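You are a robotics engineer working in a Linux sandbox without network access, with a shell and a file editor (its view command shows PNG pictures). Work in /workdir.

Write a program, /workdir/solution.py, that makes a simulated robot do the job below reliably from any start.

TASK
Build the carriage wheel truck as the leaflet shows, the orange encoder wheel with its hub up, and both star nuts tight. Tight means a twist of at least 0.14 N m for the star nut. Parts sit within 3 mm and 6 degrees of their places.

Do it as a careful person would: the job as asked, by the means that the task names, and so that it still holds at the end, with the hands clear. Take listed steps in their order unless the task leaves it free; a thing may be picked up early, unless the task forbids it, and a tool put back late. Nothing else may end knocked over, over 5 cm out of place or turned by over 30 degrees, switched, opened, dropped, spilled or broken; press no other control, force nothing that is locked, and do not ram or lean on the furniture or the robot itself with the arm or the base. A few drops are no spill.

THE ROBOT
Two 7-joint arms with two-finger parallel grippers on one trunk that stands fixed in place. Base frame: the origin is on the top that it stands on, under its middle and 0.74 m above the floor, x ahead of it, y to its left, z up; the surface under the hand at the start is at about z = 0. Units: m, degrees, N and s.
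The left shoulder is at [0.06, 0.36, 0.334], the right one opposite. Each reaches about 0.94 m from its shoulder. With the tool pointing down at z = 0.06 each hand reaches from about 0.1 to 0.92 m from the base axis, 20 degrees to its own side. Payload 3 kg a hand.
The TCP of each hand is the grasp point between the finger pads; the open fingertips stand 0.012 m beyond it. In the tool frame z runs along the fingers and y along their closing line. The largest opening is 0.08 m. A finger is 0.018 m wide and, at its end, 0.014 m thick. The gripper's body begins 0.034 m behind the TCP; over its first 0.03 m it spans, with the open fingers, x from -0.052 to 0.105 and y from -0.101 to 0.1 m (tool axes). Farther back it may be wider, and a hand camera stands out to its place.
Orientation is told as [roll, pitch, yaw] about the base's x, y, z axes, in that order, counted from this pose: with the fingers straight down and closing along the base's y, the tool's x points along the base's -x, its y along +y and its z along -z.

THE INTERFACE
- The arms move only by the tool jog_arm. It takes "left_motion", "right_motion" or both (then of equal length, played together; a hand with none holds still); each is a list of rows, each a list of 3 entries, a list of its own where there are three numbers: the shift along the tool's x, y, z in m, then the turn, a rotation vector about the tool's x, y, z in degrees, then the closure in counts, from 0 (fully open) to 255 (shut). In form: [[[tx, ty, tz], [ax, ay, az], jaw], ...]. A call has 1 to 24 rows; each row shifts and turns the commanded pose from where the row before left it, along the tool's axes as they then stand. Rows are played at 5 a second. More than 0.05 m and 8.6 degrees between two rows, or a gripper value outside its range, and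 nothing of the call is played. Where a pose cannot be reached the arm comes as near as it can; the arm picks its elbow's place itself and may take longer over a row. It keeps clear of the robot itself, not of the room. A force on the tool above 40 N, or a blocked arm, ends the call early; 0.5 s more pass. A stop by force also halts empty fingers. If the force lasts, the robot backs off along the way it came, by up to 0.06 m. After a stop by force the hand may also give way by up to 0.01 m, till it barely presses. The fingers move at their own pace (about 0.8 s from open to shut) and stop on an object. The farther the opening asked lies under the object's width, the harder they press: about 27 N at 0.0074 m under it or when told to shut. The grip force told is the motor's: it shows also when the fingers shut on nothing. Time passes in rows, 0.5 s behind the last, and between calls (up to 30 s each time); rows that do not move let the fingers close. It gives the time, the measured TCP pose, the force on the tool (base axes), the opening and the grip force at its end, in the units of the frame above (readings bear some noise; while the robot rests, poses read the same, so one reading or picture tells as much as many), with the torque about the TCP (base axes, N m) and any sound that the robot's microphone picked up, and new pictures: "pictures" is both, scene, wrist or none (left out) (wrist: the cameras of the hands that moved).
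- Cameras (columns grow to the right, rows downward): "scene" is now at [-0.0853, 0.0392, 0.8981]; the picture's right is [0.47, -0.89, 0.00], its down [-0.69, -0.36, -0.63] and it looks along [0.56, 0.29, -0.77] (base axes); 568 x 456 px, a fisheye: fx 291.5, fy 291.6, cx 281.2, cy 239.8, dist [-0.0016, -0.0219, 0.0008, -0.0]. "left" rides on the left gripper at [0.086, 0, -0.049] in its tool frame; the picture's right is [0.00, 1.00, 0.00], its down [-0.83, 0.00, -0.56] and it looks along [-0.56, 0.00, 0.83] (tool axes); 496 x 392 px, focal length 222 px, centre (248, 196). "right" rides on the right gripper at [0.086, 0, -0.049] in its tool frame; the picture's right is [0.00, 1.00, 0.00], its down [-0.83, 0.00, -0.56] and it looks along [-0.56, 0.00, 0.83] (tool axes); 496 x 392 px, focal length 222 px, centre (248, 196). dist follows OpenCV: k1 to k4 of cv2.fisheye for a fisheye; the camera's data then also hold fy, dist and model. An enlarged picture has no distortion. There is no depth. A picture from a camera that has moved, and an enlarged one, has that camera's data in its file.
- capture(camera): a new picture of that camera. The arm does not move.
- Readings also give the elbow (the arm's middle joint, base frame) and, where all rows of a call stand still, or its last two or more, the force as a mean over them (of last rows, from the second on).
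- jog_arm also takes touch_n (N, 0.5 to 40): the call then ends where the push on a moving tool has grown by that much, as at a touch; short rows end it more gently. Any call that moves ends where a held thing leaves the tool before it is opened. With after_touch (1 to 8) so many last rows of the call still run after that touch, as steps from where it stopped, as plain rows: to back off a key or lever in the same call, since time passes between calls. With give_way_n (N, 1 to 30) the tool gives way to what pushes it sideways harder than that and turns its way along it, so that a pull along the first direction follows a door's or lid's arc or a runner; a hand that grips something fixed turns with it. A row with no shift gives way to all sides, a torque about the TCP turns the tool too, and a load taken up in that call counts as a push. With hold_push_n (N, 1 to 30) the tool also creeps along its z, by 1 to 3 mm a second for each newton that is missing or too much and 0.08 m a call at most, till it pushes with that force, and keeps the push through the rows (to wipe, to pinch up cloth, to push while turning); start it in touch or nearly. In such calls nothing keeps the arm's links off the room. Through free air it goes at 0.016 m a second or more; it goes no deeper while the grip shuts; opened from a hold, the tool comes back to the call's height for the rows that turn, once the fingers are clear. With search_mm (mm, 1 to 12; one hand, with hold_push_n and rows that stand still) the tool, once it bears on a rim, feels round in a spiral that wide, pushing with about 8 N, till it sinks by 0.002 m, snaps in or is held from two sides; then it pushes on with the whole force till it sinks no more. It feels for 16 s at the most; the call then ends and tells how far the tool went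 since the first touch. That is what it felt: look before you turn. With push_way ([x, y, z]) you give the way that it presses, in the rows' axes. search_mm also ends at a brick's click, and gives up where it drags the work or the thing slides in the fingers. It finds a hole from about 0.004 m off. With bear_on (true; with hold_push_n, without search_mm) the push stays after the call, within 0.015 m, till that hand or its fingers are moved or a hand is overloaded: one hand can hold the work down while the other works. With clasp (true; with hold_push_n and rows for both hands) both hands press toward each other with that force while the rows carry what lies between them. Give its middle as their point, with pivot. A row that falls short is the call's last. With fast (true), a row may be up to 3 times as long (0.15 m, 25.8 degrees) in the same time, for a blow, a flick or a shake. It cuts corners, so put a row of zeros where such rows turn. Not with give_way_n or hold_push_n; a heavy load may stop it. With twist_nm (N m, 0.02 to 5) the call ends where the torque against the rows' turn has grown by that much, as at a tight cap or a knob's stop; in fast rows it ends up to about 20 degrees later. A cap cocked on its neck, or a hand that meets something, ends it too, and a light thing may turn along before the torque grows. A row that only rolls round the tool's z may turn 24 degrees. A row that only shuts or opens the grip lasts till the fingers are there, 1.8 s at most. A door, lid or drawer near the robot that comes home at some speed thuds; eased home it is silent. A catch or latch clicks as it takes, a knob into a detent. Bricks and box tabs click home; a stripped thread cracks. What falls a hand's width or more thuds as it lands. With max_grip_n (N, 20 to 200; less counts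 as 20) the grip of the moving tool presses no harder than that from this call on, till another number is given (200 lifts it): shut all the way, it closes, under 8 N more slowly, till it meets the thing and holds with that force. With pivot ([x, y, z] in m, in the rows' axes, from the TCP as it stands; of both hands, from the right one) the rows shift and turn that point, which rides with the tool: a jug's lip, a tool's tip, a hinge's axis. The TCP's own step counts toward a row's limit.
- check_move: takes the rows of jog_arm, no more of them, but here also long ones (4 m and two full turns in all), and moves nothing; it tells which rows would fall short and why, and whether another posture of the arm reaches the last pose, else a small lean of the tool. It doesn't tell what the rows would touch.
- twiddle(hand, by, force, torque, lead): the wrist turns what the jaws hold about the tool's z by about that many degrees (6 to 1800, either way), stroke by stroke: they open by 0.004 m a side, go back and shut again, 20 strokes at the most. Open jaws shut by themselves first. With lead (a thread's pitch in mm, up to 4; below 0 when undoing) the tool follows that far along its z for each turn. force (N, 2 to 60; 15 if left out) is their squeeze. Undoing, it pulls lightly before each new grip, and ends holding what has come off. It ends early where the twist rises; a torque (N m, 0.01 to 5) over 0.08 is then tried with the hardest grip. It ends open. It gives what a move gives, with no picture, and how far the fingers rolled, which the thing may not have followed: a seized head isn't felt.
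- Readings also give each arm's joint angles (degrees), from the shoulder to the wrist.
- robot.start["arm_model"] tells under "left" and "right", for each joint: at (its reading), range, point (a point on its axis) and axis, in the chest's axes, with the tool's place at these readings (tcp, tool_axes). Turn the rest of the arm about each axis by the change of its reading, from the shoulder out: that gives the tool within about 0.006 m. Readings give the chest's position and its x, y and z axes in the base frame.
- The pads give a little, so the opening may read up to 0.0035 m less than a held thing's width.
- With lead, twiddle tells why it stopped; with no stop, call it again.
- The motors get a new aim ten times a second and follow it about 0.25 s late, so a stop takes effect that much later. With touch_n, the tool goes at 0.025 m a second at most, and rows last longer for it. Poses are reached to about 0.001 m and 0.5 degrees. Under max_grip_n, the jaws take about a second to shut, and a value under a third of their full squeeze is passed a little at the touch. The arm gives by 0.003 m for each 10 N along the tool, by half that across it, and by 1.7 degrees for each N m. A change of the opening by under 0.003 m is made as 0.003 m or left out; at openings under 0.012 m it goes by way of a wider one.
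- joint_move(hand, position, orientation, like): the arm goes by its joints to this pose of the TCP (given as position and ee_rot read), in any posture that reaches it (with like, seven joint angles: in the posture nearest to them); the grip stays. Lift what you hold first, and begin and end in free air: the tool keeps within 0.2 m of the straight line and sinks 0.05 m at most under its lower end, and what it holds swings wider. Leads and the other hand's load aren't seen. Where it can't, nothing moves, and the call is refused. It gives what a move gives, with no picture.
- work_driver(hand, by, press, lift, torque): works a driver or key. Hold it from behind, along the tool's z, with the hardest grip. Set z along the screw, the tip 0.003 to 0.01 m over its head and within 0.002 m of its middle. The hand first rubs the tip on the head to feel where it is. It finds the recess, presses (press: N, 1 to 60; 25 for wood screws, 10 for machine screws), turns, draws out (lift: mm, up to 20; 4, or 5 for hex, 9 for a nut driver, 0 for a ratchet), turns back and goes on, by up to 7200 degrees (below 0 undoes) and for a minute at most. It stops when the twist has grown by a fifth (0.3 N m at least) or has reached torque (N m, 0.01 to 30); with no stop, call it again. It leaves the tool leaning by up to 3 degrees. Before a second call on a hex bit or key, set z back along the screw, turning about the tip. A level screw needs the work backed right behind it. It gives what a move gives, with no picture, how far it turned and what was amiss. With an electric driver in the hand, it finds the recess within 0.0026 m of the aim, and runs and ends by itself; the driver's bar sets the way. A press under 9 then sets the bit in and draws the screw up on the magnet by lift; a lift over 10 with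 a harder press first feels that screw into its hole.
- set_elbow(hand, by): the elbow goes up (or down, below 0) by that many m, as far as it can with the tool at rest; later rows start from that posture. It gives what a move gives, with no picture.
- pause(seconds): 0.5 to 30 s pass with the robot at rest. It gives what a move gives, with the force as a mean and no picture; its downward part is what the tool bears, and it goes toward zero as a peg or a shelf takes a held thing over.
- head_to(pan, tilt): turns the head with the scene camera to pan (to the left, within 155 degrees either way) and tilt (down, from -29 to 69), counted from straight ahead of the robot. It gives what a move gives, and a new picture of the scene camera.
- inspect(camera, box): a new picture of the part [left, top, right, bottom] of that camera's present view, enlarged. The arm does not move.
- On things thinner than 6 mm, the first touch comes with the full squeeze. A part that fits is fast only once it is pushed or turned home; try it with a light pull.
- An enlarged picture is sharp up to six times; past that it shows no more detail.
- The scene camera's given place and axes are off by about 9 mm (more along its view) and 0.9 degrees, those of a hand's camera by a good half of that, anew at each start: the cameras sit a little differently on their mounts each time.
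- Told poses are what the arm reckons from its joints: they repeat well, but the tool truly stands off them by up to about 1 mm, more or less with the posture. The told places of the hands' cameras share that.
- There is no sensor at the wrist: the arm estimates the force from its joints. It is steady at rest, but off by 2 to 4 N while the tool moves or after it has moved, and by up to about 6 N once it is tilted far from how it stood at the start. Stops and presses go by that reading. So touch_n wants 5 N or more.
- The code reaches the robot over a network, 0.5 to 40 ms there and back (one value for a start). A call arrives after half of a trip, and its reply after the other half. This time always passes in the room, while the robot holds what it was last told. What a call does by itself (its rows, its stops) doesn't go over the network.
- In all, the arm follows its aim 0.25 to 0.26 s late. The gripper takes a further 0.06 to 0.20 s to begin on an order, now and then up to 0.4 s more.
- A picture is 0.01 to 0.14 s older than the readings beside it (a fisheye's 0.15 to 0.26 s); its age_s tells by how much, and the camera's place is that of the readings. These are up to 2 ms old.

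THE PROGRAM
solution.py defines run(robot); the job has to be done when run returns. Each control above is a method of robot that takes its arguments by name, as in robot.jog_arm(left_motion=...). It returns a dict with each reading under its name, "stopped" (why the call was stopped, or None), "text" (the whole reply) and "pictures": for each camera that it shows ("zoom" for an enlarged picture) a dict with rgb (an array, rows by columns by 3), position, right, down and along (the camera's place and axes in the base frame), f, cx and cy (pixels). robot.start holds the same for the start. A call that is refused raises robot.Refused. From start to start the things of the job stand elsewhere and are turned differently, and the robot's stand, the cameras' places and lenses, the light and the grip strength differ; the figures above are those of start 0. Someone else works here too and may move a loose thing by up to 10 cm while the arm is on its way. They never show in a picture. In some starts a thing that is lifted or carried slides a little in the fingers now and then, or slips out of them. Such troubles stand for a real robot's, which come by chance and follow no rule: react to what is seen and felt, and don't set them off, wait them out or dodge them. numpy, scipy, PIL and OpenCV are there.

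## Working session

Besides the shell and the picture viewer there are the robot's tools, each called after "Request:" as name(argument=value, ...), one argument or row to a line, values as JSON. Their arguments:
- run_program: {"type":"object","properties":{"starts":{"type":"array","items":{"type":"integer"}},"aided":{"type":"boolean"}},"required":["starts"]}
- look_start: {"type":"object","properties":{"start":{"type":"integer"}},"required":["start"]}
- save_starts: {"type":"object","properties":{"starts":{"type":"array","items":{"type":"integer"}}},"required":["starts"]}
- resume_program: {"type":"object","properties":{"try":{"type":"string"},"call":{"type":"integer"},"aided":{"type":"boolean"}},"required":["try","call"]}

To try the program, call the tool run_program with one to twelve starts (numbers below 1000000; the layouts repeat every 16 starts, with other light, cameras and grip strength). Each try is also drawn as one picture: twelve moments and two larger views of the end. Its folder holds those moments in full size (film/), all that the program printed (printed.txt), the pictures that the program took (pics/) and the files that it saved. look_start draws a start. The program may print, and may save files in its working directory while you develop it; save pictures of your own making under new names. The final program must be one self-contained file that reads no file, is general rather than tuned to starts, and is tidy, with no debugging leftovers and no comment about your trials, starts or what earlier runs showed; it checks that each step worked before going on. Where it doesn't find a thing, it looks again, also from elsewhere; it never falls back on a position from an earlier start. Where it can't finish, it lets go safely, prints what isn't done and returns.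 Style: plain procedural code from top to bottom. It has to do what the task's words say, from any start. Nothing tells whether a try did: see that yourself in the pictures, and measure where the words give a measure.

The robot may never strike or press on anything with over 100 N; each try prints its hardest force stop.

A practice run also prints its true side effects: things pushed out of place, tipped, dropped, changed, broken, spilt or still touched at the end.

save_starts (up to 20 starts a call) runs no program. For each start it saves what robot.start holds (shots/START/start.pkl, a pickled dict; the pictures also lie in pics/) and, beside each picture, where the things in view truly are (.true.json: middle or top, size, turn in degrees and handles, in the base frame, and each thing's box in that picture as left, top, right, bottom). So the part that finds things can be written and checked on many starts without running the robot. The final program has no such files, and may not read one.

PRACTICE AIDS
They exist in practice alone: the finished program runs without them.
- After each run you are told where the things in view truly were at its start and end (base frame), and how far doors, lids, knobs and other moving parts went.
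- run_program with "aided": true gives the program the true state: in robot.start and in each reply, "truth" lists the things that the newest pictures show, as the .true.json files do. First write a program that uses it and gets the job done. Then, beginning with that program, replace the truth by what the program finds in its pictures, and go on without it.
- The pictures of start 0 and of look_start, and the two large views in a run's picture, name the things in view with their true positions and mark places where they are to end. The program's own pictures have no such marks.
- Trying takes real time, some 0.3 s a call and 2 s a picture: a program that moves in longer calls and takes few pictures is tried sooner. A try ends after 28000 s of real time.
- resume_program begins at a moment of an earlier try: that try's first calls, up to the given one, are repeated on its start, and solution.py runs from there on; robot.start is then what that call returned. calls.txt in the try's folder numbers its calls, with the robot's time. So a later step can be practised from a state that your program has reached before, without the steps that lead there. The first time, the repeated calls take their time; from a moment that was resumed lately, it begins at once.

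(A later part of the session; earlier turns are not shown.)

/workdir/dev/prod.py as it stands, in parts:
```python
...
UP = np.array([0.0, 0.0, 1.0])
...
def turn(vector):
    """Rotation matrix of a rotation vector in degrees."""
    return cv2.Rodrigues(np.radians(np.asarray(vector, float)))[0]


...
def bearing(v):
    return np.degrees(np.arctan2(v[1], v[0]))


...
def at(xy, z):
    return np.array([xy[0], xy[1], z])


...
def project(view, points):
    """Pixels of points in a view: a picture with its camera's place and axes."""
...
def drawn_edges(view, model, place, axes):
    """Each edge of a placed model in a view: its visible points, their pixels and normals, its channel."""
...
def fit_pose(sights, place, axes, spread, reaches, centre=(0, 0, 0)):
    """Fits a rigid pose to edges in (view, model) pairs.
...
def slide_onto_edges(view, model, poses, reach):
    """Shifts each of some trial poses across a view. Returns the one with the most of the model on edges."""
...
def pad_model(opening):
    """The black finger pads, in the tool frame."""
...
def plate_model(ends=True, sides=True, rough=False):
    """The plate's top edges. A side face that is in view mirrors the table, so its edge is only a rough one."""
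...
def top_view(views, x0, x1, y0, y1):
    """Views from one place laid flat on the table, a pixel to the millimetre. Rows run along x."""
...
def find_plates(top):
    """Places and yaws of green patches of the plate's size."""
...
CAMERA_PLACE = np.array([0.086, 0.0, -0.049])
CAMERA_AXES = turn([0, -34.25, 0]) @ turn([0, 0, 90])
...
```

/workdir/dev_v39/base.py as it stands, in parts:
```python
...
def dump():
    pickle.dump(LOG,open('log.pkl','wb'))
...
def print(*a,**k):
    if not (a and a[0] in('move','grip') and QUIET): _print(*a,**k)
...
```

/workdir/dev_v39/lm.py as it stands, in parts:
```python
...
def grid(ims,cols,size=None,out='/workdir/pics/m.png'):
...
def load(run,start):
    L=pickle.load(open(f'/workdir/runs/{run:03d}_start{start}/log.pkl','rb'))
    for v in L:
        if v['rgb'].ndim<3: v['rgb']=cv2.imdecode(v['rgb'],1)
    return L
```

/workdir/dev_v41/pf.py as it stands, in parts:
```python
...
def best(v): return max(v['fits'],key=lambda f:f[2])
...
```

```bash
cd /workdir/dev; sed -n 300,335p p8_job.py; cat p5_arm.py
```

```text
        raise Trouble(f"the {kind} is no longer there")
    grasp[:3] = grasp_pose(part, yaw, lean, offset)[:3]
    aim(robot, hand, np.zeros(3), backed(grasp, 0.035)[:3], 0.0006)
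    shift(robot, hand, grasp[:3] - arm["place"], touch_n=9)
    if arm["place"][2] > grasp[2] + 0.003:
        raise Trouble(f"the fingers did not get round the {kind}")
    gripped = grip(robot, hand, kind, 200)
    forget(part)
    upright = tool_axes(arm["pose"][3], arm["pose"][4] - slant(part["tilt"][:, 2], yaw))
    arm["held"] = dict(kind=kind, place=(part["place"] - arm["place"]) @ arm["axes"] * [1, 0, 1], share=0.6,
                       axes=upright.T @ turn([0, 0, part["yaw"] if kind == "nut" else arm["pose"][3]]))
    if not gripped:
        raise Trouble(f"the {kind} is not gripped as it should be")
    see_held(robot, hand)
    near_post = kind == "bar" and apart(grasp, (0, 0)) < 0.2
    away = pose_of(part["place"] / np.linalg.norm(part["place"]) * 0.025 * near_post, 0)
    rise(robot, hand, backed(grasp, 0.03) + away, raised(backed(grasp, 0.06), TRAVEL_Z + part["place"][2]) + away)
    return hand


def holding_pose(held, place, yaw):
    """The pose that holds the part upright with its underside at a place."""
    lean = upright_lean(held)
    return pose_of(place - tool_axes(yaw, lean) @ held["place"], yaw, lean)


def seat_options(hand, seat):
    """Ranked ways to put the held part on: above the stud, and as far down as the hand's body lets it go."""
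    held, place = ARMS[hand]["held"], seat_place(seat)
    skew = bearing(tool_axes(0, upright_lean(held)) @ held["axes"][:, 0])
    options = []
    for yaw in yaws_at(hand, place, 180 if seat["kind"] == "bar" else None, WORLD["plate"][1] - skew):
        down = holding_pose(held, place + 0.003 * UP, yaw)
        options.append([raised(down), raised(down, max(down[2], STUD_TOP - 0.029))])
    return rank(hand, options, ARMS[hand]["opening"] + 0.006, obstacles())



# ---------------------------------------------------------------- moving the arms
# A pose is [x, y, z, yaw, lean]. The yaw is not wrapped, so it also tells how far the wrist is wound.

SIDE = {"left": 1, "right": -1}
TRAVEL_Z = 0.12
OPEN_POSTURE = [40, -30, 0, 140, 0, 70, 0]

# For each hand: its pose and opening, what it holds, how its camera is mounted, and the poses that it shuns.
ARMS = {}

# plate, leaflet: place and yaw. measured_by: the hand that measured the plate last. seats: where the parts belong.
# loose: the parts lying about. lost: the hand that lost a part, and where. dropped: the kinds that may lie overturned.
# head_error: the head camera's offset. leeway: how much nearer than usual a hand may go to the leaflet.
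WORLD = {}


class Trouble(Exception):
    """Something did not work and has to be tried anew."""


def pose_of(place, yaw, lean=0.0):
    return np.array([*place, yaw, lean], float)


def raised(pose, z=TRAVEL_Z):
    return pose_of(at(pose, z), *pose[3:])


def backed(pose, distance):
    """The pose that far back along the fingers."""
    return pose_of(pose[:3] - distance * tool_axes(*pose[3:])[:, 2], *pose[3:])


def heading(hand, place):
    """The direction from an arm's base to a place."""
    return bearing((place[0] - 0.06, place[1] - 0.36 * SIDE[hand]))


def wound(hand, place, yaw):
    """About the angle of the last joint."""
    return SIDE[hand] * (yaw - heading(hand, place))


def note(reply):
    for hand, arm in ARMS.items():
        place = np.array(reply[hand + "_position"])
        axes = Rotation.from_euler("xyz", reply[hand + "_ee_rot"], degrees=True).as_matrix() @ TOOL_DOWN
        rough_yaw = heading(hand, place) + SIDE[hand] * reply[hand + "_joint angles"][6]
        yaw = rough_yaw + wrap(bearing(axes[:, 1]) - 90 - rough_yaw)
        arm.update(place=place, axes=axes, opening=reply[hand + "_width"],
                   pose=pose_of(place, yaw, np.degrees(np.arctan2(axes[2, 0], -axes[2, 2]))))
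    return reply


def settle(robot):
    note(robot.pause(seconds=0.5))


def steps(start, goals, shift, angle):
    """Poses on the way through some goals, no farther apart than this."""
    poses = []
    for goal in goals:
        way = goal - start
        count = int(max(1, np.ceil(np.linalg.norm(way[:3]) / shift), np.ceil(np.linalg.norm(way[3:]) / angle)))
        poses += [start + way * (i + 1) / count for i in range(count)]
        start = goal
    return poses


def rows_through(hand, poses):
    place, axes, rows = ARMS[hand]["place"], ARMS[hand]["axes"], []
    for pose in poses:
        goal = tool_axes(*pose[3:])
        rows.append([((pose[:3] - place) @ axes).tolist(), turn_vector(axes.T @ goal).tolist(), ARMS[hand]["jaw"]])
        place, axes = pose[:3], goal
    return rows


def is_empty(hand):
    """Whether the fingers are shut farther than any part lets them."""
    return ARMS[hand]["opening"] < 0.012


def check_grip(hand):
    if ARMS[hand]["held"] and is_empty(hand):
        raise Trouble(f"the {ARMS[hand]['held']['kind']} has slipped out of the fingers")


def jog(robot, hand, rows, **options):
    """Plays rows. Tells whether they ran to their end."""
    reply = note(robot.jog_arm(**{hand + "_motion": rows}, **options))
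    if "left the tool" in reply["text"]:
        settle(robot)
    check_grip(hand)
    return not reply["stopped"] and "stopped in row" not in reply["text"]


def move(robot, hand, *goals):
    """Moves in straight lines through some goals."""
    for goal in goals:
        poses = steps(ARMS[hand]["pose"], [goal], 0.04, 7.5)
        if not jog(robot, hand, rows_through(hand, poses[:24])):
            raise Trouble("a move was stopped")
        miss = ARMS[hand]["pose"] - poses[:24][-1]
        if np.linalg.norm(miss[:3]) > 0.008 or np.abs(miss[3:]).max() > 3:
            raise Trouble("the arm fell short")
        if len(poses) > 24:
            move(robot, hand, goal)


def why_not(robot, hand, goals):
    """Why the arm could not go through some goals, or None if it can."""
    try:
        rows = rows_through(hand, steps(ARMS[hand]["pose"], goals, 1.0, 45))
        text = robot.check_move(**{hand + "_motion": rows})["text"]
    except robot.Refused as refusal:
        return str(refusal)
    return text if "short" in text else None


def rise(robot, hand, *goals):
    """Moves up through some goals, or a little beside them where the robot's own body is in the way."""
    swerves = [pose_of(size * turn([0, 0, way])[:, 0], 0) for size in (0.005, 0.015) for way in range(0, 360, 60)]
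    ways = ([goal + swerve for goal in goals] for swerve in [0] + swerves)
    move(robot, hand, *next((way for way in ways if not why_not(robot, hand, way)), goals))


def shift(robot, hand, way, step=0.004, **options):
    """Shifts the tool without turning it. Tells whether it went all the way."""
    arm = ARMS[hand]
    count = int(np.clip(np.ceil(np.linalg.norm(way) / step), 1, 24))
    row = [(way @ arm["axes"] / count).tolist(), [0, 0, 0], arm["jaw"]]
    return jog(robot, hand, [row] * count, **options)


def aim(robot, hand, point, target, tolerance):
    """Brings a point of the tool over a target by small corrections."""
    arm = ARMS[hand]
    for _ in range(8):
        miss = target - arm["place"] - arm["axes"] @ point
        if np.hypot(*miss[:2]) < tolerance and abs(miss[2]) < 0.0012:
            break
        shift(robot, hand, 0.65 * miss)
        settle(robot)


def set_jaws(robot, hand, opening, **options):
    ARMS[hand]["jaw"] = int(round(255 * (1 - min(opening, 0.08) / 0.08)))
    jog(robot, hand, [[[0, 0, 0], [0, 0, 0], ARMS[hand]["jaw"]]], **options)


def grip(robot, hand, kind, force):
    """Shuts the fingers on a part."""
    set_jaws(robot, hand, 0.0, max_grip_n=force)
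    settle(robot)
    return fits_fingers(hand, kind)


def fits_fingers(hand, kind):
    """Whether the fingers stand as far apart as a part is wide."""
    return abs(ARMS[hand]["opening"] + 0.001 - KINDS[kind]["width"]) < 0.004


def hub(hand, z, yaw=None, lean=0.0):
    """A pose in the open middle of the table."""
    place = (0.36, 0.12 * SIDE[hand], z)
    return pose_of(place, heading(hand, place) if yaw is None else yaw, lean)


def park_pose(hand):
    return pose_of((0.33, 0.7 * SIDE[hand], 0.42), 45 * SIDE[hand])


def park(robot, hand):
    """Takes an arm to its side of the table, out of the head camera's view."""
    if not ARMS[hand]["parked"]:
        way = find_way(robot, hand, [hub(hand, 0.3)])
        move(robot, hand, *(way or [raised(ARMS[hand]["pose"], 0.3), hub(hand, 0.3)]), park_pose(hand))
        ARMS[hand]["parked"] = True


def use(robot, hand):
    """Makes this the working arm."""
    for other in ARMS:
        if other != hand:
            park(robot, other)
    if ARMS[hand]["parked"]:
        ARMS[hand]["parked"] = False
        move(robot, hand, hub(hand, 0.3))
    if not ARMS[hand]["calibrated"]:
        calibrate(robot, hand)


# ---------------------------------------------------------------- the hand cameras

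CAMERA_PLACE = np.array([0.086, 0.0, -0.049])
CAMERA_AXES = turn([0, -34.25, 0]) @ turn([0, 0, 90])


def hand_view(robot, hand, points=None, margin=8):
    """A picture from a hand camera, enlarged round some points if any are given."""
    arm = ARMS[hand]
    camera = dict(place=arm["place"] + arm["axes"] @ arm["mount"][0], axes=arm["axes"] @ arm["mount"][1])
    if points is None:
        picture = robot.capture(camera=hand)["pictures"][hand]
    else:
        pixels, size = project({**arm["lens"], **camera}, points), np.array(arm["lens"]["rgb"].shape[1::-1])
        low, high = (pixels.min(0) - margin).clip(0, size), (pixels.max(0) + margin).clip(0, size)
        half = size / 2 * np.clip(((high - low) / size).max(), 1 / 6, 1)
        middle = np.clip((low + high) / 2, half, size - half)
        box = [int(round(edge)) for edge in (*(middle - half), *(middle + half))]
        picture = robot.inspect(camera=hand, box=box)["pictures"]["zoom"]
    return dict({key: picture[key] for key in ("rgb", "f", "cx", "cy")}, **camera,
                tool=(arm["place"], arm["axes"], arm["opening"]))


def calibrate(robot, hand):
    """Finds how the camera truly sits on the hand, from where it sees the finger pads."""
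    arm = ARMS[hand]
    set_jaws(robot, hand, 0.08)

    def sight(sides, margin):
        pads = np.vstack([box_corners(0.0095, 0.006, -0.007, 0.012) + [0, side * (arm["opening"] / 2 + 0.005), 0]
                          for side in sides])
        view = hand_view(robot, hand, pads @ arm["axes"].T + arm["place"], margin)
        del view["tool"]
        return dict(view, place=CAMERA_PLACE, axes=CAMERA_AXES), pad_model(arm["opening"])

    for attempt in range(4):
        settle(robot)
        arm["mount"], spread = (CAMERA_PLACE, CAMERA_AXES), [0.005] * 3 + [0.6] * 3
        both = sight((-1, 1), 45)
        depths = [(-CAMERA_PLACE * k, np.eye(3)) for k in np.arange(-0.22, 0.23, 0.02)]
        place, axes, _ = fit_pose([both], *slide_onto_edges(*both, depths, 60), spread, (8, 5, 3))
        arm["mount"] = axes.T @ (CAMERA_PLACE - place), axes.T @ CAMERA_AXES
        place, axes, share = fit_pose([sight((-1,), 6), sight((1,), 6)], place, np.eye(3), spread, (15, 8, 4, 3))
        arm["mount"] = axes.T @ (CAMERA_PLACE - place), axes.T @ CAMERA_AXES
        if share > 0.9 - 0.1 * attempt:
            arm["calibrated"] = True
            return
        move(robot, hand, hub(hand, 0.3, heading(hand, arm["place"]) - SIDE[hand] * (45 + 45 * attempt), 15))
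    raise Trouble("the finger pads were not seen")
```

```bash
cd /workdir/dev; cat > sheet.py <<'E'
import sys, glob, cv2, numpy as np
run=sys.argv[1]; lo,hi=int(sys.argv[2]),int(sys.argv[3]); cols=int(sys.argv[4]) if len(sys.argv)>4 else 4
fs=sorted([f for f in glob.glob(f'/workdir/runs/{run}/pics/*.png') if lo<=int(f.split('/')[-1].split('_')[0])<=hi], key=lambda f:int(f.split('/')[-1].split('_')[0]))
W=1600//cols; H=int(W*392/496)
ims=[]
for f in fs:
    im=cv2.resize(cv2.imread(f),(W,H),interpolation=cv2.INTER_AREA)
    cv2.putText(im,f.split('/')[-1][:-4],(4,16),0,0.55,(0,0,255),2); ims.append(im)
while len(ims)%cols: ims.append(np.zeros((H,W,3),np.uint8))
cv2.imwrite('/workdir/pics/m.png',np.vstack([np.hstack(ims[i:i+cols]) for i in range(0,len(ims),cols)]))
print(len(fs))
E
python3 sheet.py 051_start133 240 316
```

```text
17
```

View /workdir/pics/m.png

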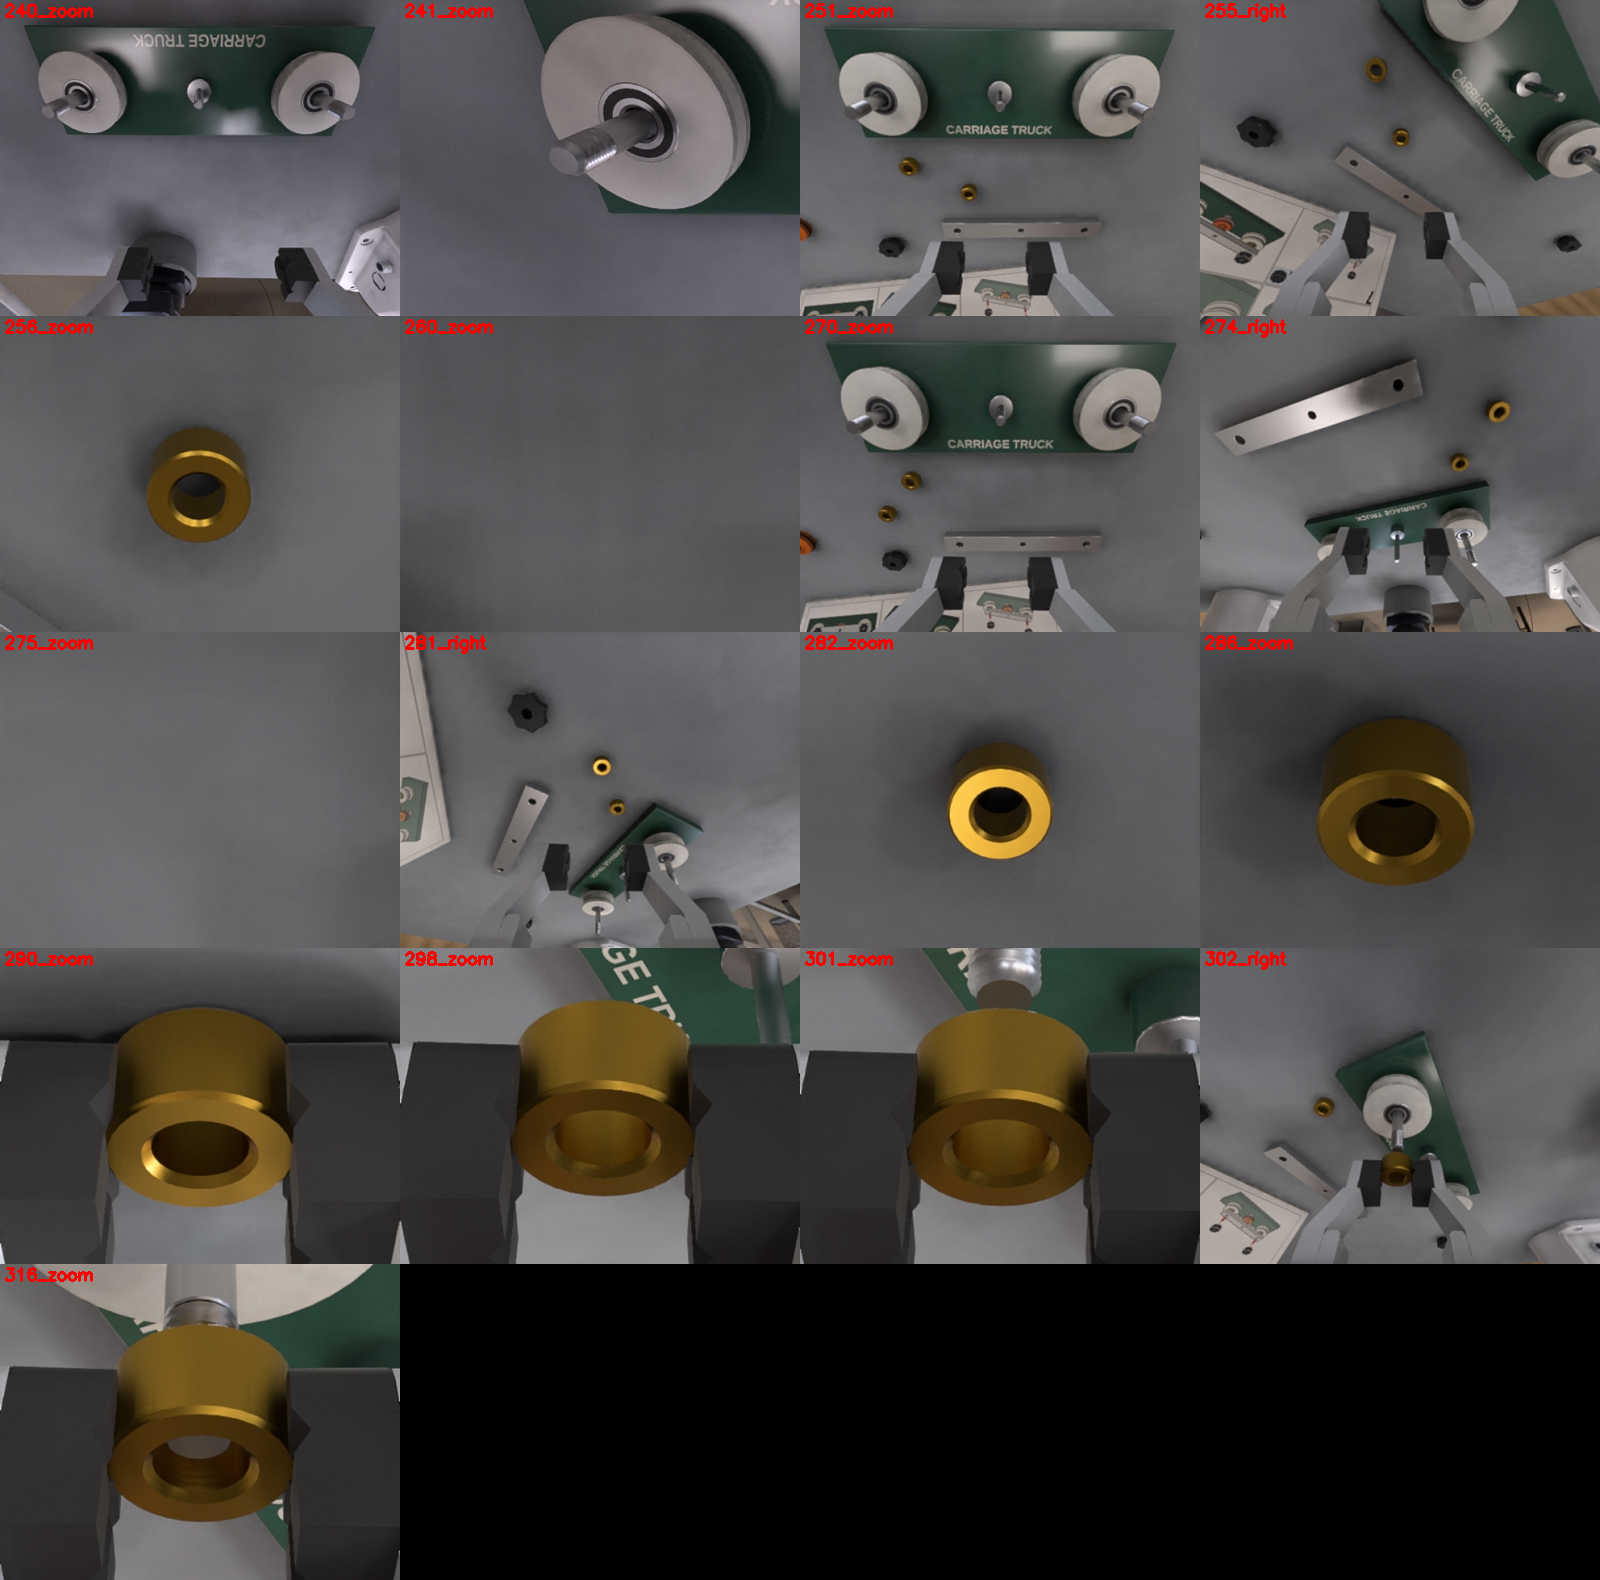

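```bash
cd /workdir/dev; python3 sheet.py 051_start133 317 350
```

```text
10
```

View /workdir/pics/m.png

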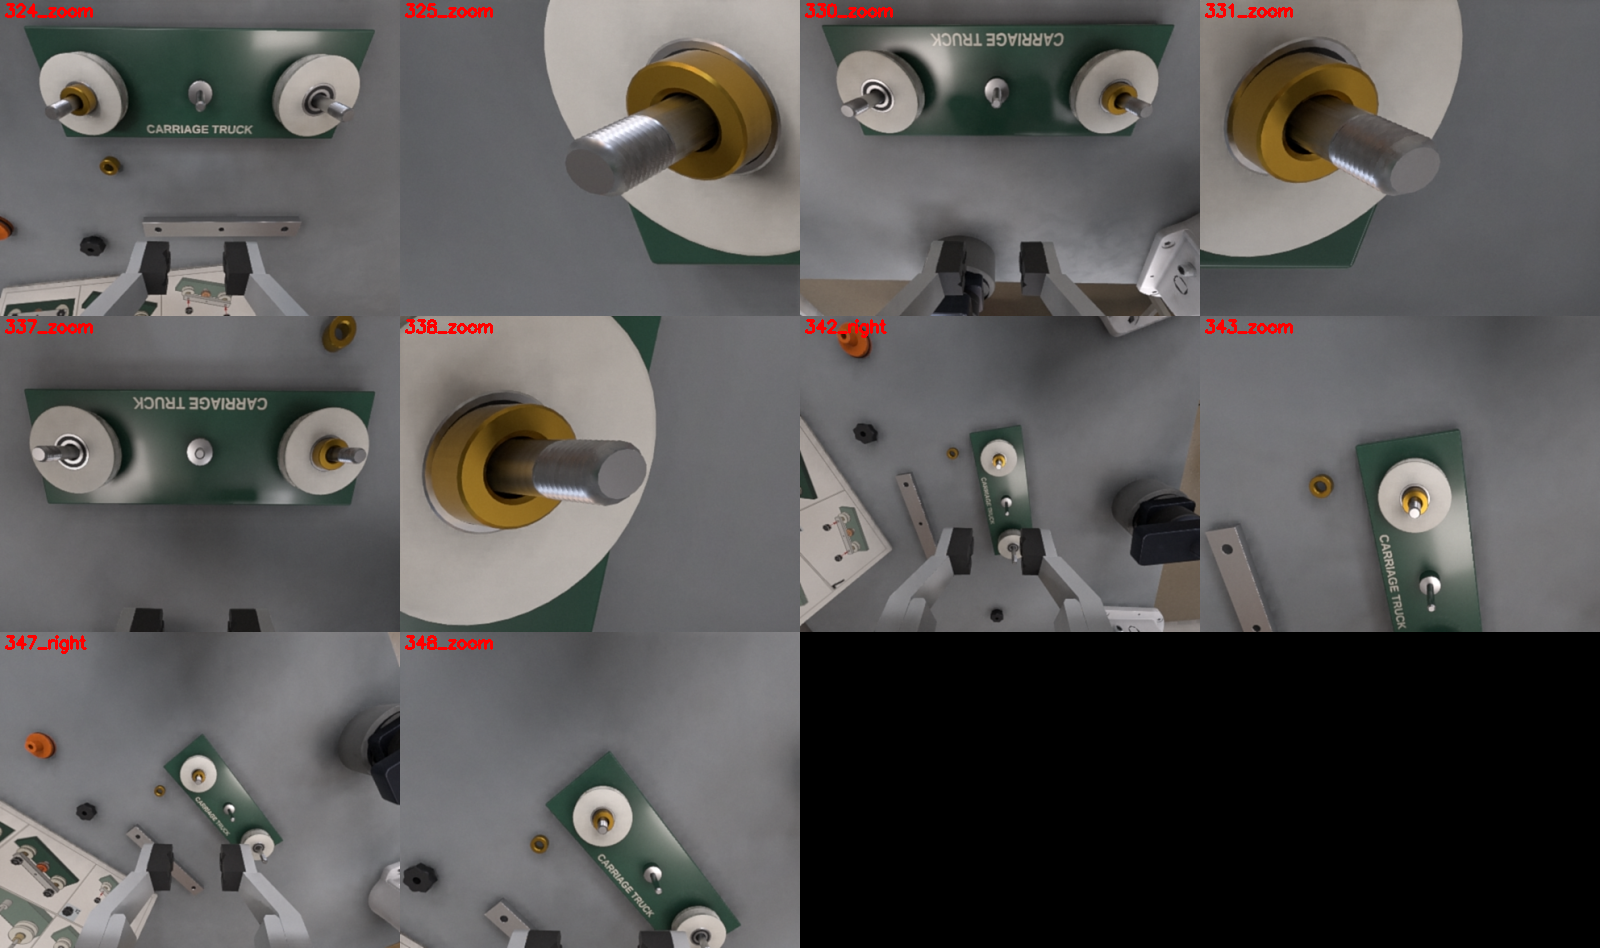

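```bash
cd /workdir/dev; cat mkd.sh; ls; cat dbg*.py 2>/dev/null | head -150; cat t_v.py; cat ../runs/051_start133/pics/325_zoom.json
```

```text
#!/bin/bash
cd /workdir/dev; cat p1_head.py p2_geom.py p3_fit.py p3m_models.py p4_find.py p5_arm.py p6_plan.py p7_look.py p8_job.py > prod.py; cat prod.py x_log.py "$@" > ../solution.py; python3 -m pyflakes prod.py 2>/dev/null; python3 -c "import ast;ast.parse(open('/workdir/solution.py').read())"; wc -l prod.py
a1.py
a2.py
a3.py
a4.py
base.py
d.sh
e1.py
e2.py
e3.py
e30.py
e31.py
e32.py
e4.py
e40.py
e41.py
e42.py
e43.py
e44.py
e5.py
e50.py
e51.py
e52.py
e6.py
e7.py
e8.py
e9.py
ed.py
eng.py
ev1.py
f1.py
f2.py
f3.py
f4.py
g1.py
g2.py
g3.py
gw.py
layouts.json
lm.py
mk.sh
mkd.sh
mont.py
mounts.pkl
mounts2.pkl
ortho0.py
ov.py
p1_head.py
p2_geom.py
p3_fit.py
p3m_models.py
p4_find.py
p5_arm.py
p6_plan.py
p7_look.py
p8_job.py
pf.py
prod.py
sh1.py
sheet.py
t1.py
t2.py
t3.py
t4.py
t5.py
t6.py
t7.py
t8.py
t_e.py
t_f.py
t_h.py
t_lean.py
t_n.py
t_plan.py
t_push.py
t_push2.py
t_push3.py
t_push4.py
t_rim.py
t_st.py
t_st2.py
t_v.py
t_w.py
x_arm.py
x_drop.py
x_drop2.py
x_drop3.py
x_e1.py
x_exp.py
x_log.py
x_par.py
x_res.py
x_run.py
x_slide.py
x_stuck.py
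x_tight.py
x_walk.py
exec(open('ov.py').read())
import sys
ims=[];C={}
for a in sys.argv[1:]:
    r,s,i=map(int,a.split(':'))
    if (r,s) not in C: C[r,s]=load(r,s)
    ims.append(C[r,s][i]['rgb'])
grid(ims,4,400)
{"position": [0.2043, -0.0535, 0.1854], "right": [-0.0217, 0.9998, 0.0043], "down": [0.8261, 0.0155, 0.5633], "along": [0.5631, 0.0157, -0.8262], "f": 1019.2, "cx": 982.8, "cy": 542.7, "age_s": 0.078}
```

```bash
cd /workdir/runs; ls | sed 's/_start.*//' | uniq -c | tr '\n' ';'; echo; ls 046_start128 039_start92; du -sh .
```

```text
      1 002;      1 003;      1 004;      1 005;      8 006;      8 007;      1 008;      4 009;      1 010;      1 011;      1 012;      1 013;      1 014;      1 015;      1 016;      4 017;      6 018;      1 019;     12 020;      1 021;      1 022;      1 023;      1 024;      2 025;      1 026;      8 027;      1 028;      6 029;      6 030;     12 031;      1 032;      1 033;      4 034;     12 035;     12 036;      8 037;      1 038;     12 039;      2 040;      1 041;      1 042;      1 043;      1 044;      1 045;     12 046;      1 047;      1 048;      1 049;      1 050;     12 051;
039_start92:
calls.txt
film
film.png
pics
printed.txt
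solution.py

046_start128:
calls.txt
dbg.txt
film
film.png
log.pkl
pics
printed.txt
solution.py
8.5G	.
```

```bash
cd /workdir/dev; cat x_log.py ov.py; cat d.sh; ls ../runs/*/log.pkl | sed 's/_start.*//' | uniq -c | tr '\n' ';'; grep -h see_seat ../runs/046_start*/dbg.txt | head -20
```

```text
import pickle,functools,traceback,time,builtins,re
np.set_printoptions(suppress=True,precision=2,linewidth=220)
LOG=[];CTX=[];DBG=[];ST=dict(t=0,checks=0,truth=[],calls=0)
def dbg(*a): DBG.append('%6.1f #%d '%(ST['t'],ST['calls'])+'  '*len(CTX)+' '.join(str(x) for x in a))
def print(*a):
    dbg('>>>',*a)
    builtins.print('%.0f'%ST['t'],*a)
def _ctx(name,after=None,quiet=False):
    f=globals()[name]
    def g(*a,**k):
        if not quiet: dbg(name,*[x if isinstance(x,str) else (x.get('kind'),x.get('stud','')) for x in a if isinstance(x,(str,dict)) and (isinstance(x,str) or 'kind' in x)])
        CTX.append(name)
        try: r=f(*a,**k)
        finally: CTX.pop()
        if after: after(r,*a,**k)
        return r
    globals()[name]=g
def _pose(p): return '[%.1f %.1f %.1f y%.1f l%.1f]'%(*(p[:3]*1000),*p[3:])
_note=note
def note(r):
    ST['t']=r.get('time_s',ST['t']);ST['truth']=r.get('truth') or ST['truth']
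    ex=[l for l in r['text'].split('\n') if l and not l.startswith(('left_','right_','chest','head pan','time_s','truth','stops so far')) and 'joints allow' not in l and 'picture' not in l]
    r2=_note(r)
    if ex or r.get('stopped'):
        dbg('!!',r.get('stopped') if r.get('stopped') and not any(r['stopped'] in e for e in ex) else '',[e[:230].replace("; the commanded pose now lies on the row's line, as far along as the tool got",'') for e in ex],[(_pose(a['pose']),a['opening'],r[h+'_force']) for h,a in ARMS.items() if not a['parked']])
    ST['last']=r
    for h in ARMS: ST['low']=min(ST.get('low',9),r[h+'_elbow'][2])
    return r2
_hv=hand_view
def hand_view(robot,hand,*a,**k):
    v=_hv(robot,hand,*a,**k);arm=ARMS[hand]
    LOG.append(dict(v,tag='/'.join(CTX[-2:]),h=hand,t=ST['t'],mount=arm['mount'],held=arm['held'] and dict(arm['held']),plate=WORLD['plate'],fits=[]));v['id']=len(LOG)-1
    return v
_fp=fit_pose
def fit_pose(sights,*a,**k):
    r=_fp(sights,*a,**k)
    if 'id' in sights[0][0]: LOG[sights[0][0]['id']]['fits'].append(r)
    return r
def _sh(): return 'v%d sh %s'%(len(LOG)-1,' '.join('%.2f'%f[2] for f in LOG[-1]['fits'][-2:]))
for n in ('survey','look_about','pick','put_on','put_down','recover','tighten','look_down','find_lost','fill','let_go','thread_on','topple','turn_over'): _ctx(n)
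_ctx('study',lambda r,rb,p:dbg('studied',p['kind'],p['place']*1000,'up',p['tilt'][:,2],p['perched'],'v%d'%(len(LOG)-1),' '.join('%.2f'%f[2] for f in LOG[-1]['fits'])))
_of=overturned_fits
def overturned_fits(v,p):
    r=list(_of(v,p));dbg('fits',p['kind'],p['place']*1000,'v%d'%v['id'],' '.join('%.2f'%f[2] for f in LOG[-1]['fits']),[((f[1]*1000).round(),f[2].round(2)) for f in r]);return r
_ctx('take_stock',lambda r,*a:dbg('stock',len(LOG)-1,' '.join('%s(%.0f,%.0f)%.1f'%(p['kind'][:3],*(p['place'][:2]*1000),p['score']) for p in r)),True)
_ctx('calibrate',lambda r,rb,h:dbg('calibrated',h,(ARMS[h]['mount'][0]-CAMERA_PLACE)*1000,turn_vector(ARMS[h]['mount'][1]@CAMERA_AXES.T),_sh()),True)
_ctx('see_plate',lambda r,rb,h:dbg('plate',h,WORLD['plate'][0]*1000,'%.2f'%WORLD['plate'][1],_sh()),True)
_ctx('see_part',lambda r,rb,h,p,*a:dbg('part',r,p['kind'],p['place']*1000,'%.1f'%p['yaw'],_sh()),True)
_ctx('see_held',lambda r,rb,h:dbg('held',r,ARMS[h]['held']['place']*1000,'lean %.1f'%upright_lean(ARMS[h]['held']),'skew %.2f'%bearing(tool_axes(0,upright_lean(ARMS[h]['held']))@ARMS[h]['held']['axes'][:,0]),'w',ARMS[h]['opening'],_sh()),True)
_ctx('see_seat',lambda r,rb,h,s:dbg('seat',s['kind'],None if r is None else '%.2f'%(r*1000),'v%d sh %.2f'%(len(LOG)-1,max(f[2] for f in LOG[-1]['fits']))),True)
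_ctx('go_to_best',lambda r,rb,h,k:dbg('goto',h,r and _pose(r[-1]),'of',len(k),'checks',ST['checks'],'elbows',[np.round(np.array(ST['last'][x+'_elbow'])*100).astype(int).tolist() for x in ARMS]),True)
_ctx('plate_stays',lambda r,rb,h:dbg('stays',r,(LOG[-1]['fits'][-1][0]-WORLD['plate'][0])@tool_axes(ARMS[h]['pose'][3])*1000,_sh()),True)
_ctx('lower',lambda r,rb,h,z,*a:dbg('lowered',_pose(ARMS[h]['pose']),'to %.1f'%(z*1e3)),True)
_ctx('slide_bar',lambda r,rb,p,s:dbg('slid to',p['place']*1000,p['yaw']))
_ctx('aim',lambda r,rb,h,p,t,tol:dbg('aim',(ARMS[h]['place']+ARMS[h]['axes']@p-t)*1000),True)
class _R:
    def __init__(s,r): s.r=r;s.start=r.start;s.Refused=r.Refused
    def __getattr__(s,n):
        f=getattr(s.r,n)
        def g(**k):
            r=f(**k);ST['calls']+=1
            if n=='twiddle': dbg('twiddle',_pose(ARMS[k['hand']]['pose']),'->',r[k['hand']+'_position'],r[k['hand']+'_moment'])
            if n=='check_move':
                ST['checks']+=1
                if 'short' in r['text'] and VERBOSE: dbg('chk',r['text'][:230])
            return r
        return g
VERBOSE=False
_run=run
def run(robot):
    t0=time.time()
    try: _run(_R(robot))
    except Exception: DBG.append(traceback.format_exc());raise
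    finally:
        builtins.print('real %.0f cpu %.0f pics %d checks %d calls %d elbow %.2f'%(time.time()-t0,time.process_time(),len(LOG),ST['checks'],ST['calls'],ST.get('low',9)))
        for v in LOG: v['rgb']=cv2.imencode('.jpg',v['rgb'],[1,97,cv2.IMWRITE_JPEG_SAMPLING_FACTOR,cv2.IMWRITE_JPEG_SAMPLING_FACTOR_444])[1]
        pickle.dump(LOG,open('log.pkl','wb'));open('dbg.txt','w').write('\n'.join(DBG)+'\n')
exec(open('/workdir/dev/p1_head.py').read());exec(open('/workdir/dev/p2_geom.py').read());exec(open('/workdir/dev/p3_fit.py').read())
exec(open('/workdir/dev/p3m_models.py').read())
from lm import *
np.set_printoptions(suppress=True,precision=2,linewidth=200)
def overlay(v,model,p,ax,s=1.5,reach=4):
    im=cv2.resize(v['rgb'],None,fx=s,fy=s,interpolation=cv2.INTER_CUBIC)
    for _,px,n,c in drawn_edges(v,model,p,ax):
        for q in px: cv2.circle(im,(int(q[0]*s*16-8),int(q[1]*s*16-8)),12,(255,0,0),-1,cv2.LINE_AA,4)
    return im
#!/bin/bash
# d.sh run start [from to]
f=/workdir/runs/$(printf %03d $1)_start$2/dbg.txt
grep -v "!!  \['stops so far: [0-9]*, the hardest at [0-9]* N'\]" $f | awk -v a=${3:-0} -v b=${4:-1e9} '$1+0>=a && $1+0<=b || $1 !~ /^[0-9]/' | sed 's/  */ /g; s/the force on the tool changed by as much as was asked/TOUCH/; s/stopped in row/row/' | cut -c1-${W:-200}
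      1 ../runs/005;      8 ../runs/006;      8 ../runs/007;      1 ../runs/008;      4 ../runs/009;      1 ../runs/010;      1 ../runs/012;      1 ../runs/013;      1 ../runs/014;      1 ../runs/015;      1 ../runs/016;      4 ../runs/017;      6 ../runs/018;      1 ../runs/019;     12 ../runs/020;      2 ../runs/025;      8 ../runs/027;      6 ../runs/029;      6 ../runs/030;     12 ../runs/031;      1 ../runs/032;      1 ../runs/033;      4 ../runs/034;     12 ../runs/035;     12 ../runs/036;      8 ../runs/037;      1 ../runs/038;      2 ../runs/040;      1 ../runs/045;     12 ../runs/046;      1 ../runs/050;
```

```bash
cd /workdir/dev; cat lm.py; cat ../runs/0{27,29,30,31,34,35,36,37,46}_start*/dbg.txt | grep ' seat ' | awk '{for(i=1;i<=NF;i++) if($i=="seat"){print $(i+1),$(i+2),$NF}}' > /tmp/seats.txt; python3 - <<'E'
import numpy as np,collections
d=collections.defaultdict(list)
for l in open('/tmp/seats.txt'):
    k,h,s=l.split(); d[k].append((np.nan if h=='None' else float(h),float(s)))
for k,v in d.items():
    v=np.array(v); print(k,len(v),'none',np.isnan(v[:,0]).sum(),'share pct',np.percentile(v[:,1],[0,1,5,25,50,90]).round(2),'h',np.nanpercentile(v[:,0],[0,5,50,95,99,100]).round(2))
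E
grep ' seat spacer' ../runs/0{35,36,37,46}_start*/dbg.txt | awk '$NF<0.55' | cut -c1-120
```

```text
import sys,glob,pickle,numpy as np,cv2
def grid(ims,cols,size=None,out='/workdir/pics/m.png'):
    size=size or 496
    hh=int(size*392/496)
    rows=(len(ims)+cols-1)//cols
    G=np.zeros((hh*rows,size*cols,3),np.uint8)
    for i,a in enumerate(ims):
        s=min(size/a.shape[1],hh/a.shape[0]); a=cv2.resize(a,None,fx=s,fy=s,interpolation=cv2.INTER_AREA)
        G[hh*(i//cols):,size*(i%cols):][:a.shape[0],:a.shape[1]]=a
    cv2.imwrite(out,G[...,::-1])
def load(run,start):
    L=pickle.load(open(f'/workdir/runs/{run:03d}_start{start}/log.pkl','rb'))
    for v in L:
        if v['rgb'].ndim<3: v['rgb']=cv2.imdecode(v['rgb'],1)
    return L
spacer 300 none 11 share pct [0.02 0.03 0.5  0.72 0.78 0.85] h [-1.47 -1.1  -0.51  0.11  0.32  0.64]
wheel 149 none 0 share pct [0.68 0.71 0.77 0.83 0.85 0.89] h [-0.89 -0.59 -0.15  0.35  0.68  0.77]
encoder 64 none 0 share pct [0.79 0.8  0.8  0.82 0.82 0.85] h [-0.25 -0.19  0.46  1.19  1.27  1.28]
bar 61 none 0 share pct [0.72 0.72 0.74 0.78 0.8  0.87] h [-0.5  -0.42  0.08  2.3   3.18  3.22]
nut 251 none 1 share pct [0.34 0.49 0.68 0.72 0.78 0.91] h [-0.71 -0.19  2.2   8.03  8.24  8.39]
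../runs/035_start62/dbg.txt:  84.0 #80   seat spacer -0.92 v13 sh 0.49
../runs/035_start65/dbg.txt:  79.8 #80   seat spacer -0.35 v13 sh 0.53
../runs/036_start73/dbg.txt: 324.4 #347   seat spacer -0.81 v70 sh 0.49
../runs/036_start74/dbg.txt: 127.6 #142   seat spacer -0.51 v24 sh 0.54
../runs/036_start75/dbg.txt: 352.2 #384   seat spacer -0.71 v73 sh 0.37
../runs/036_start78/dbg.txt:  73.2 #72   seat spacer -0.99 v14 sh 0.47
../runs/036_start79/dbg.txt: 126.3 #134   seat spacer -1.11 v29 sh 0.54
```

```bash
cd /workdir/dev; export OMP_NUM_THREADS=1; cat > t_133.py <<'E'
import json
exec(open('prod.py').read())
from lm import *
np.set_printoptions(suppress=True,precision=2,linewidth=200)
R='/workdir/runs/051_start133/pics/'
def pic(n):
    j=json.load(open(R+n+'.json')); ax=np.array([j['right'],j['down'],j['along']]).T
    tool=ax@CAMERA_AXES.T; tp=np.array(j['position'])-tool@CAMERA_PLACE
    return dict(rgb=cv2.imread(R+n+'.png')[...,::-1].copy(),f=j['f'],cx=j['cx'],cy=j['cy']),tp,tool
def cal(ns):
    s=[(dict(pic(n)[0],place=CAMERA_PLACE,axes=CAMERA_AXES),pad_model(0.08)) for n in ns]
    spread=[0.005]*3+[0.6]*3
    depths=[(-CAMERA_PLACE*k,np.eye(3)) for k in np.arange(-0.22,0.23,0.02)]
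    p,a,_=fit_pose([s[0]],*slide_onto_edges(*s[0],depths,60),spread,(8,5,3))
    p,a,sh=fit_pose(s[1:],p,np.eye(3),spread,(15,8,4,3)); print('cal',sh,p*1000)
    return a.T@(CAMERA_PLACE-p),a.T@CAMERA_AXES
mount=cal(['019_zoom','020_zoom','021_zoom'])
def view(n,op=0.027):
    v,tp,tool=pic(n); return dict(v,place=tp+tool@mount[0],axes=tool@mount[1],tool=(tp,tool,op))
def overlay(v,model,p,ax,s=1.5):
    im=cv2.resize(v['rgb'],None,fx=s,fy=s,interpolation=cv2.INTER_CUBIC)
    for _,px,n,c in drawn_edges(v,model,p,ax):
        for q in px: cv2.circle(im,(int(q[0]*s*16-8),int(q[1]*s*16-8)),24,(255,0,0),-1,cv2.LINE_AA,4)
    return im
ims=[];OUT=[]
for a,b in (('324','325'),('330','331'),('337','338')):
    v=view(a+'_zoom')
    place,yaw=find_plates(top_view([v],0.0,0.55,-0.4,0.3))[0]
    place,axes,_=fit_pose([(v,plate_model(rough=True))],place,turn([0,0,yaw]),[0.01,0.01,1e-5,1e-4,1e-4,3],(20,8))
    place,axes,sh=fit_pose([(v,plate_model())],at(place,0),axes,[0.005,0.005,0.001,1e-4,1e-4,2],(6,3,3))
    yaw=bearing(axes[:,0]); print('plate',place*1000,yaw,sh)
    v=view(b+'_zoom')
    sp=min((place+s*0.08*axes[:,0]+0.042*UP for s in (-1,1)),key=lambda q:np.linalg.norm(project(v,q)-(248,196)))
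    fits=[fit_pose([(v,spacer_model)],sp+z*UP,axes,[0.0004,0.0004,0.001,0.3,0.3,4],(6,3)) for z in np.arange(0,0.036,0.002)]
    print([round(f[2],2) for f in fits]); best=max(fits,key=lambda f:f[2]); print((best[0]-sp)*1000)
    ims+=[overlay(v,spacer_model,sp,axes),overlay(v,spacer_model,*best[:2])]
    OUT.append(dict({k:v[k] for k in ('rgb','f','cx','cy','place','axes','tool')},seat=sp,yaw=yaw,kind='spacer',z=0.042,name='133:'+b,h=0.0))
grid(ims,2,700); pickle.dump(OUT,open('/tmp/s133.pkl','wb'))
E
python3 t_133.py
```

```text
cal 1.0 [ 1.81 -1.89  2.27]Traceback (most recent call last):
  File "/workdir/dev/t_133.py", line 28, in <module>
    place,yaw=find_plates(top_view([v],0.0,0.55,-0.4,0.3))[0]
              ~~~~~~~~~~~~~~~~~~~~~~~~~~~~~~~~~~~~~~~~~~~~^^^
IndexError: list index out of range
```

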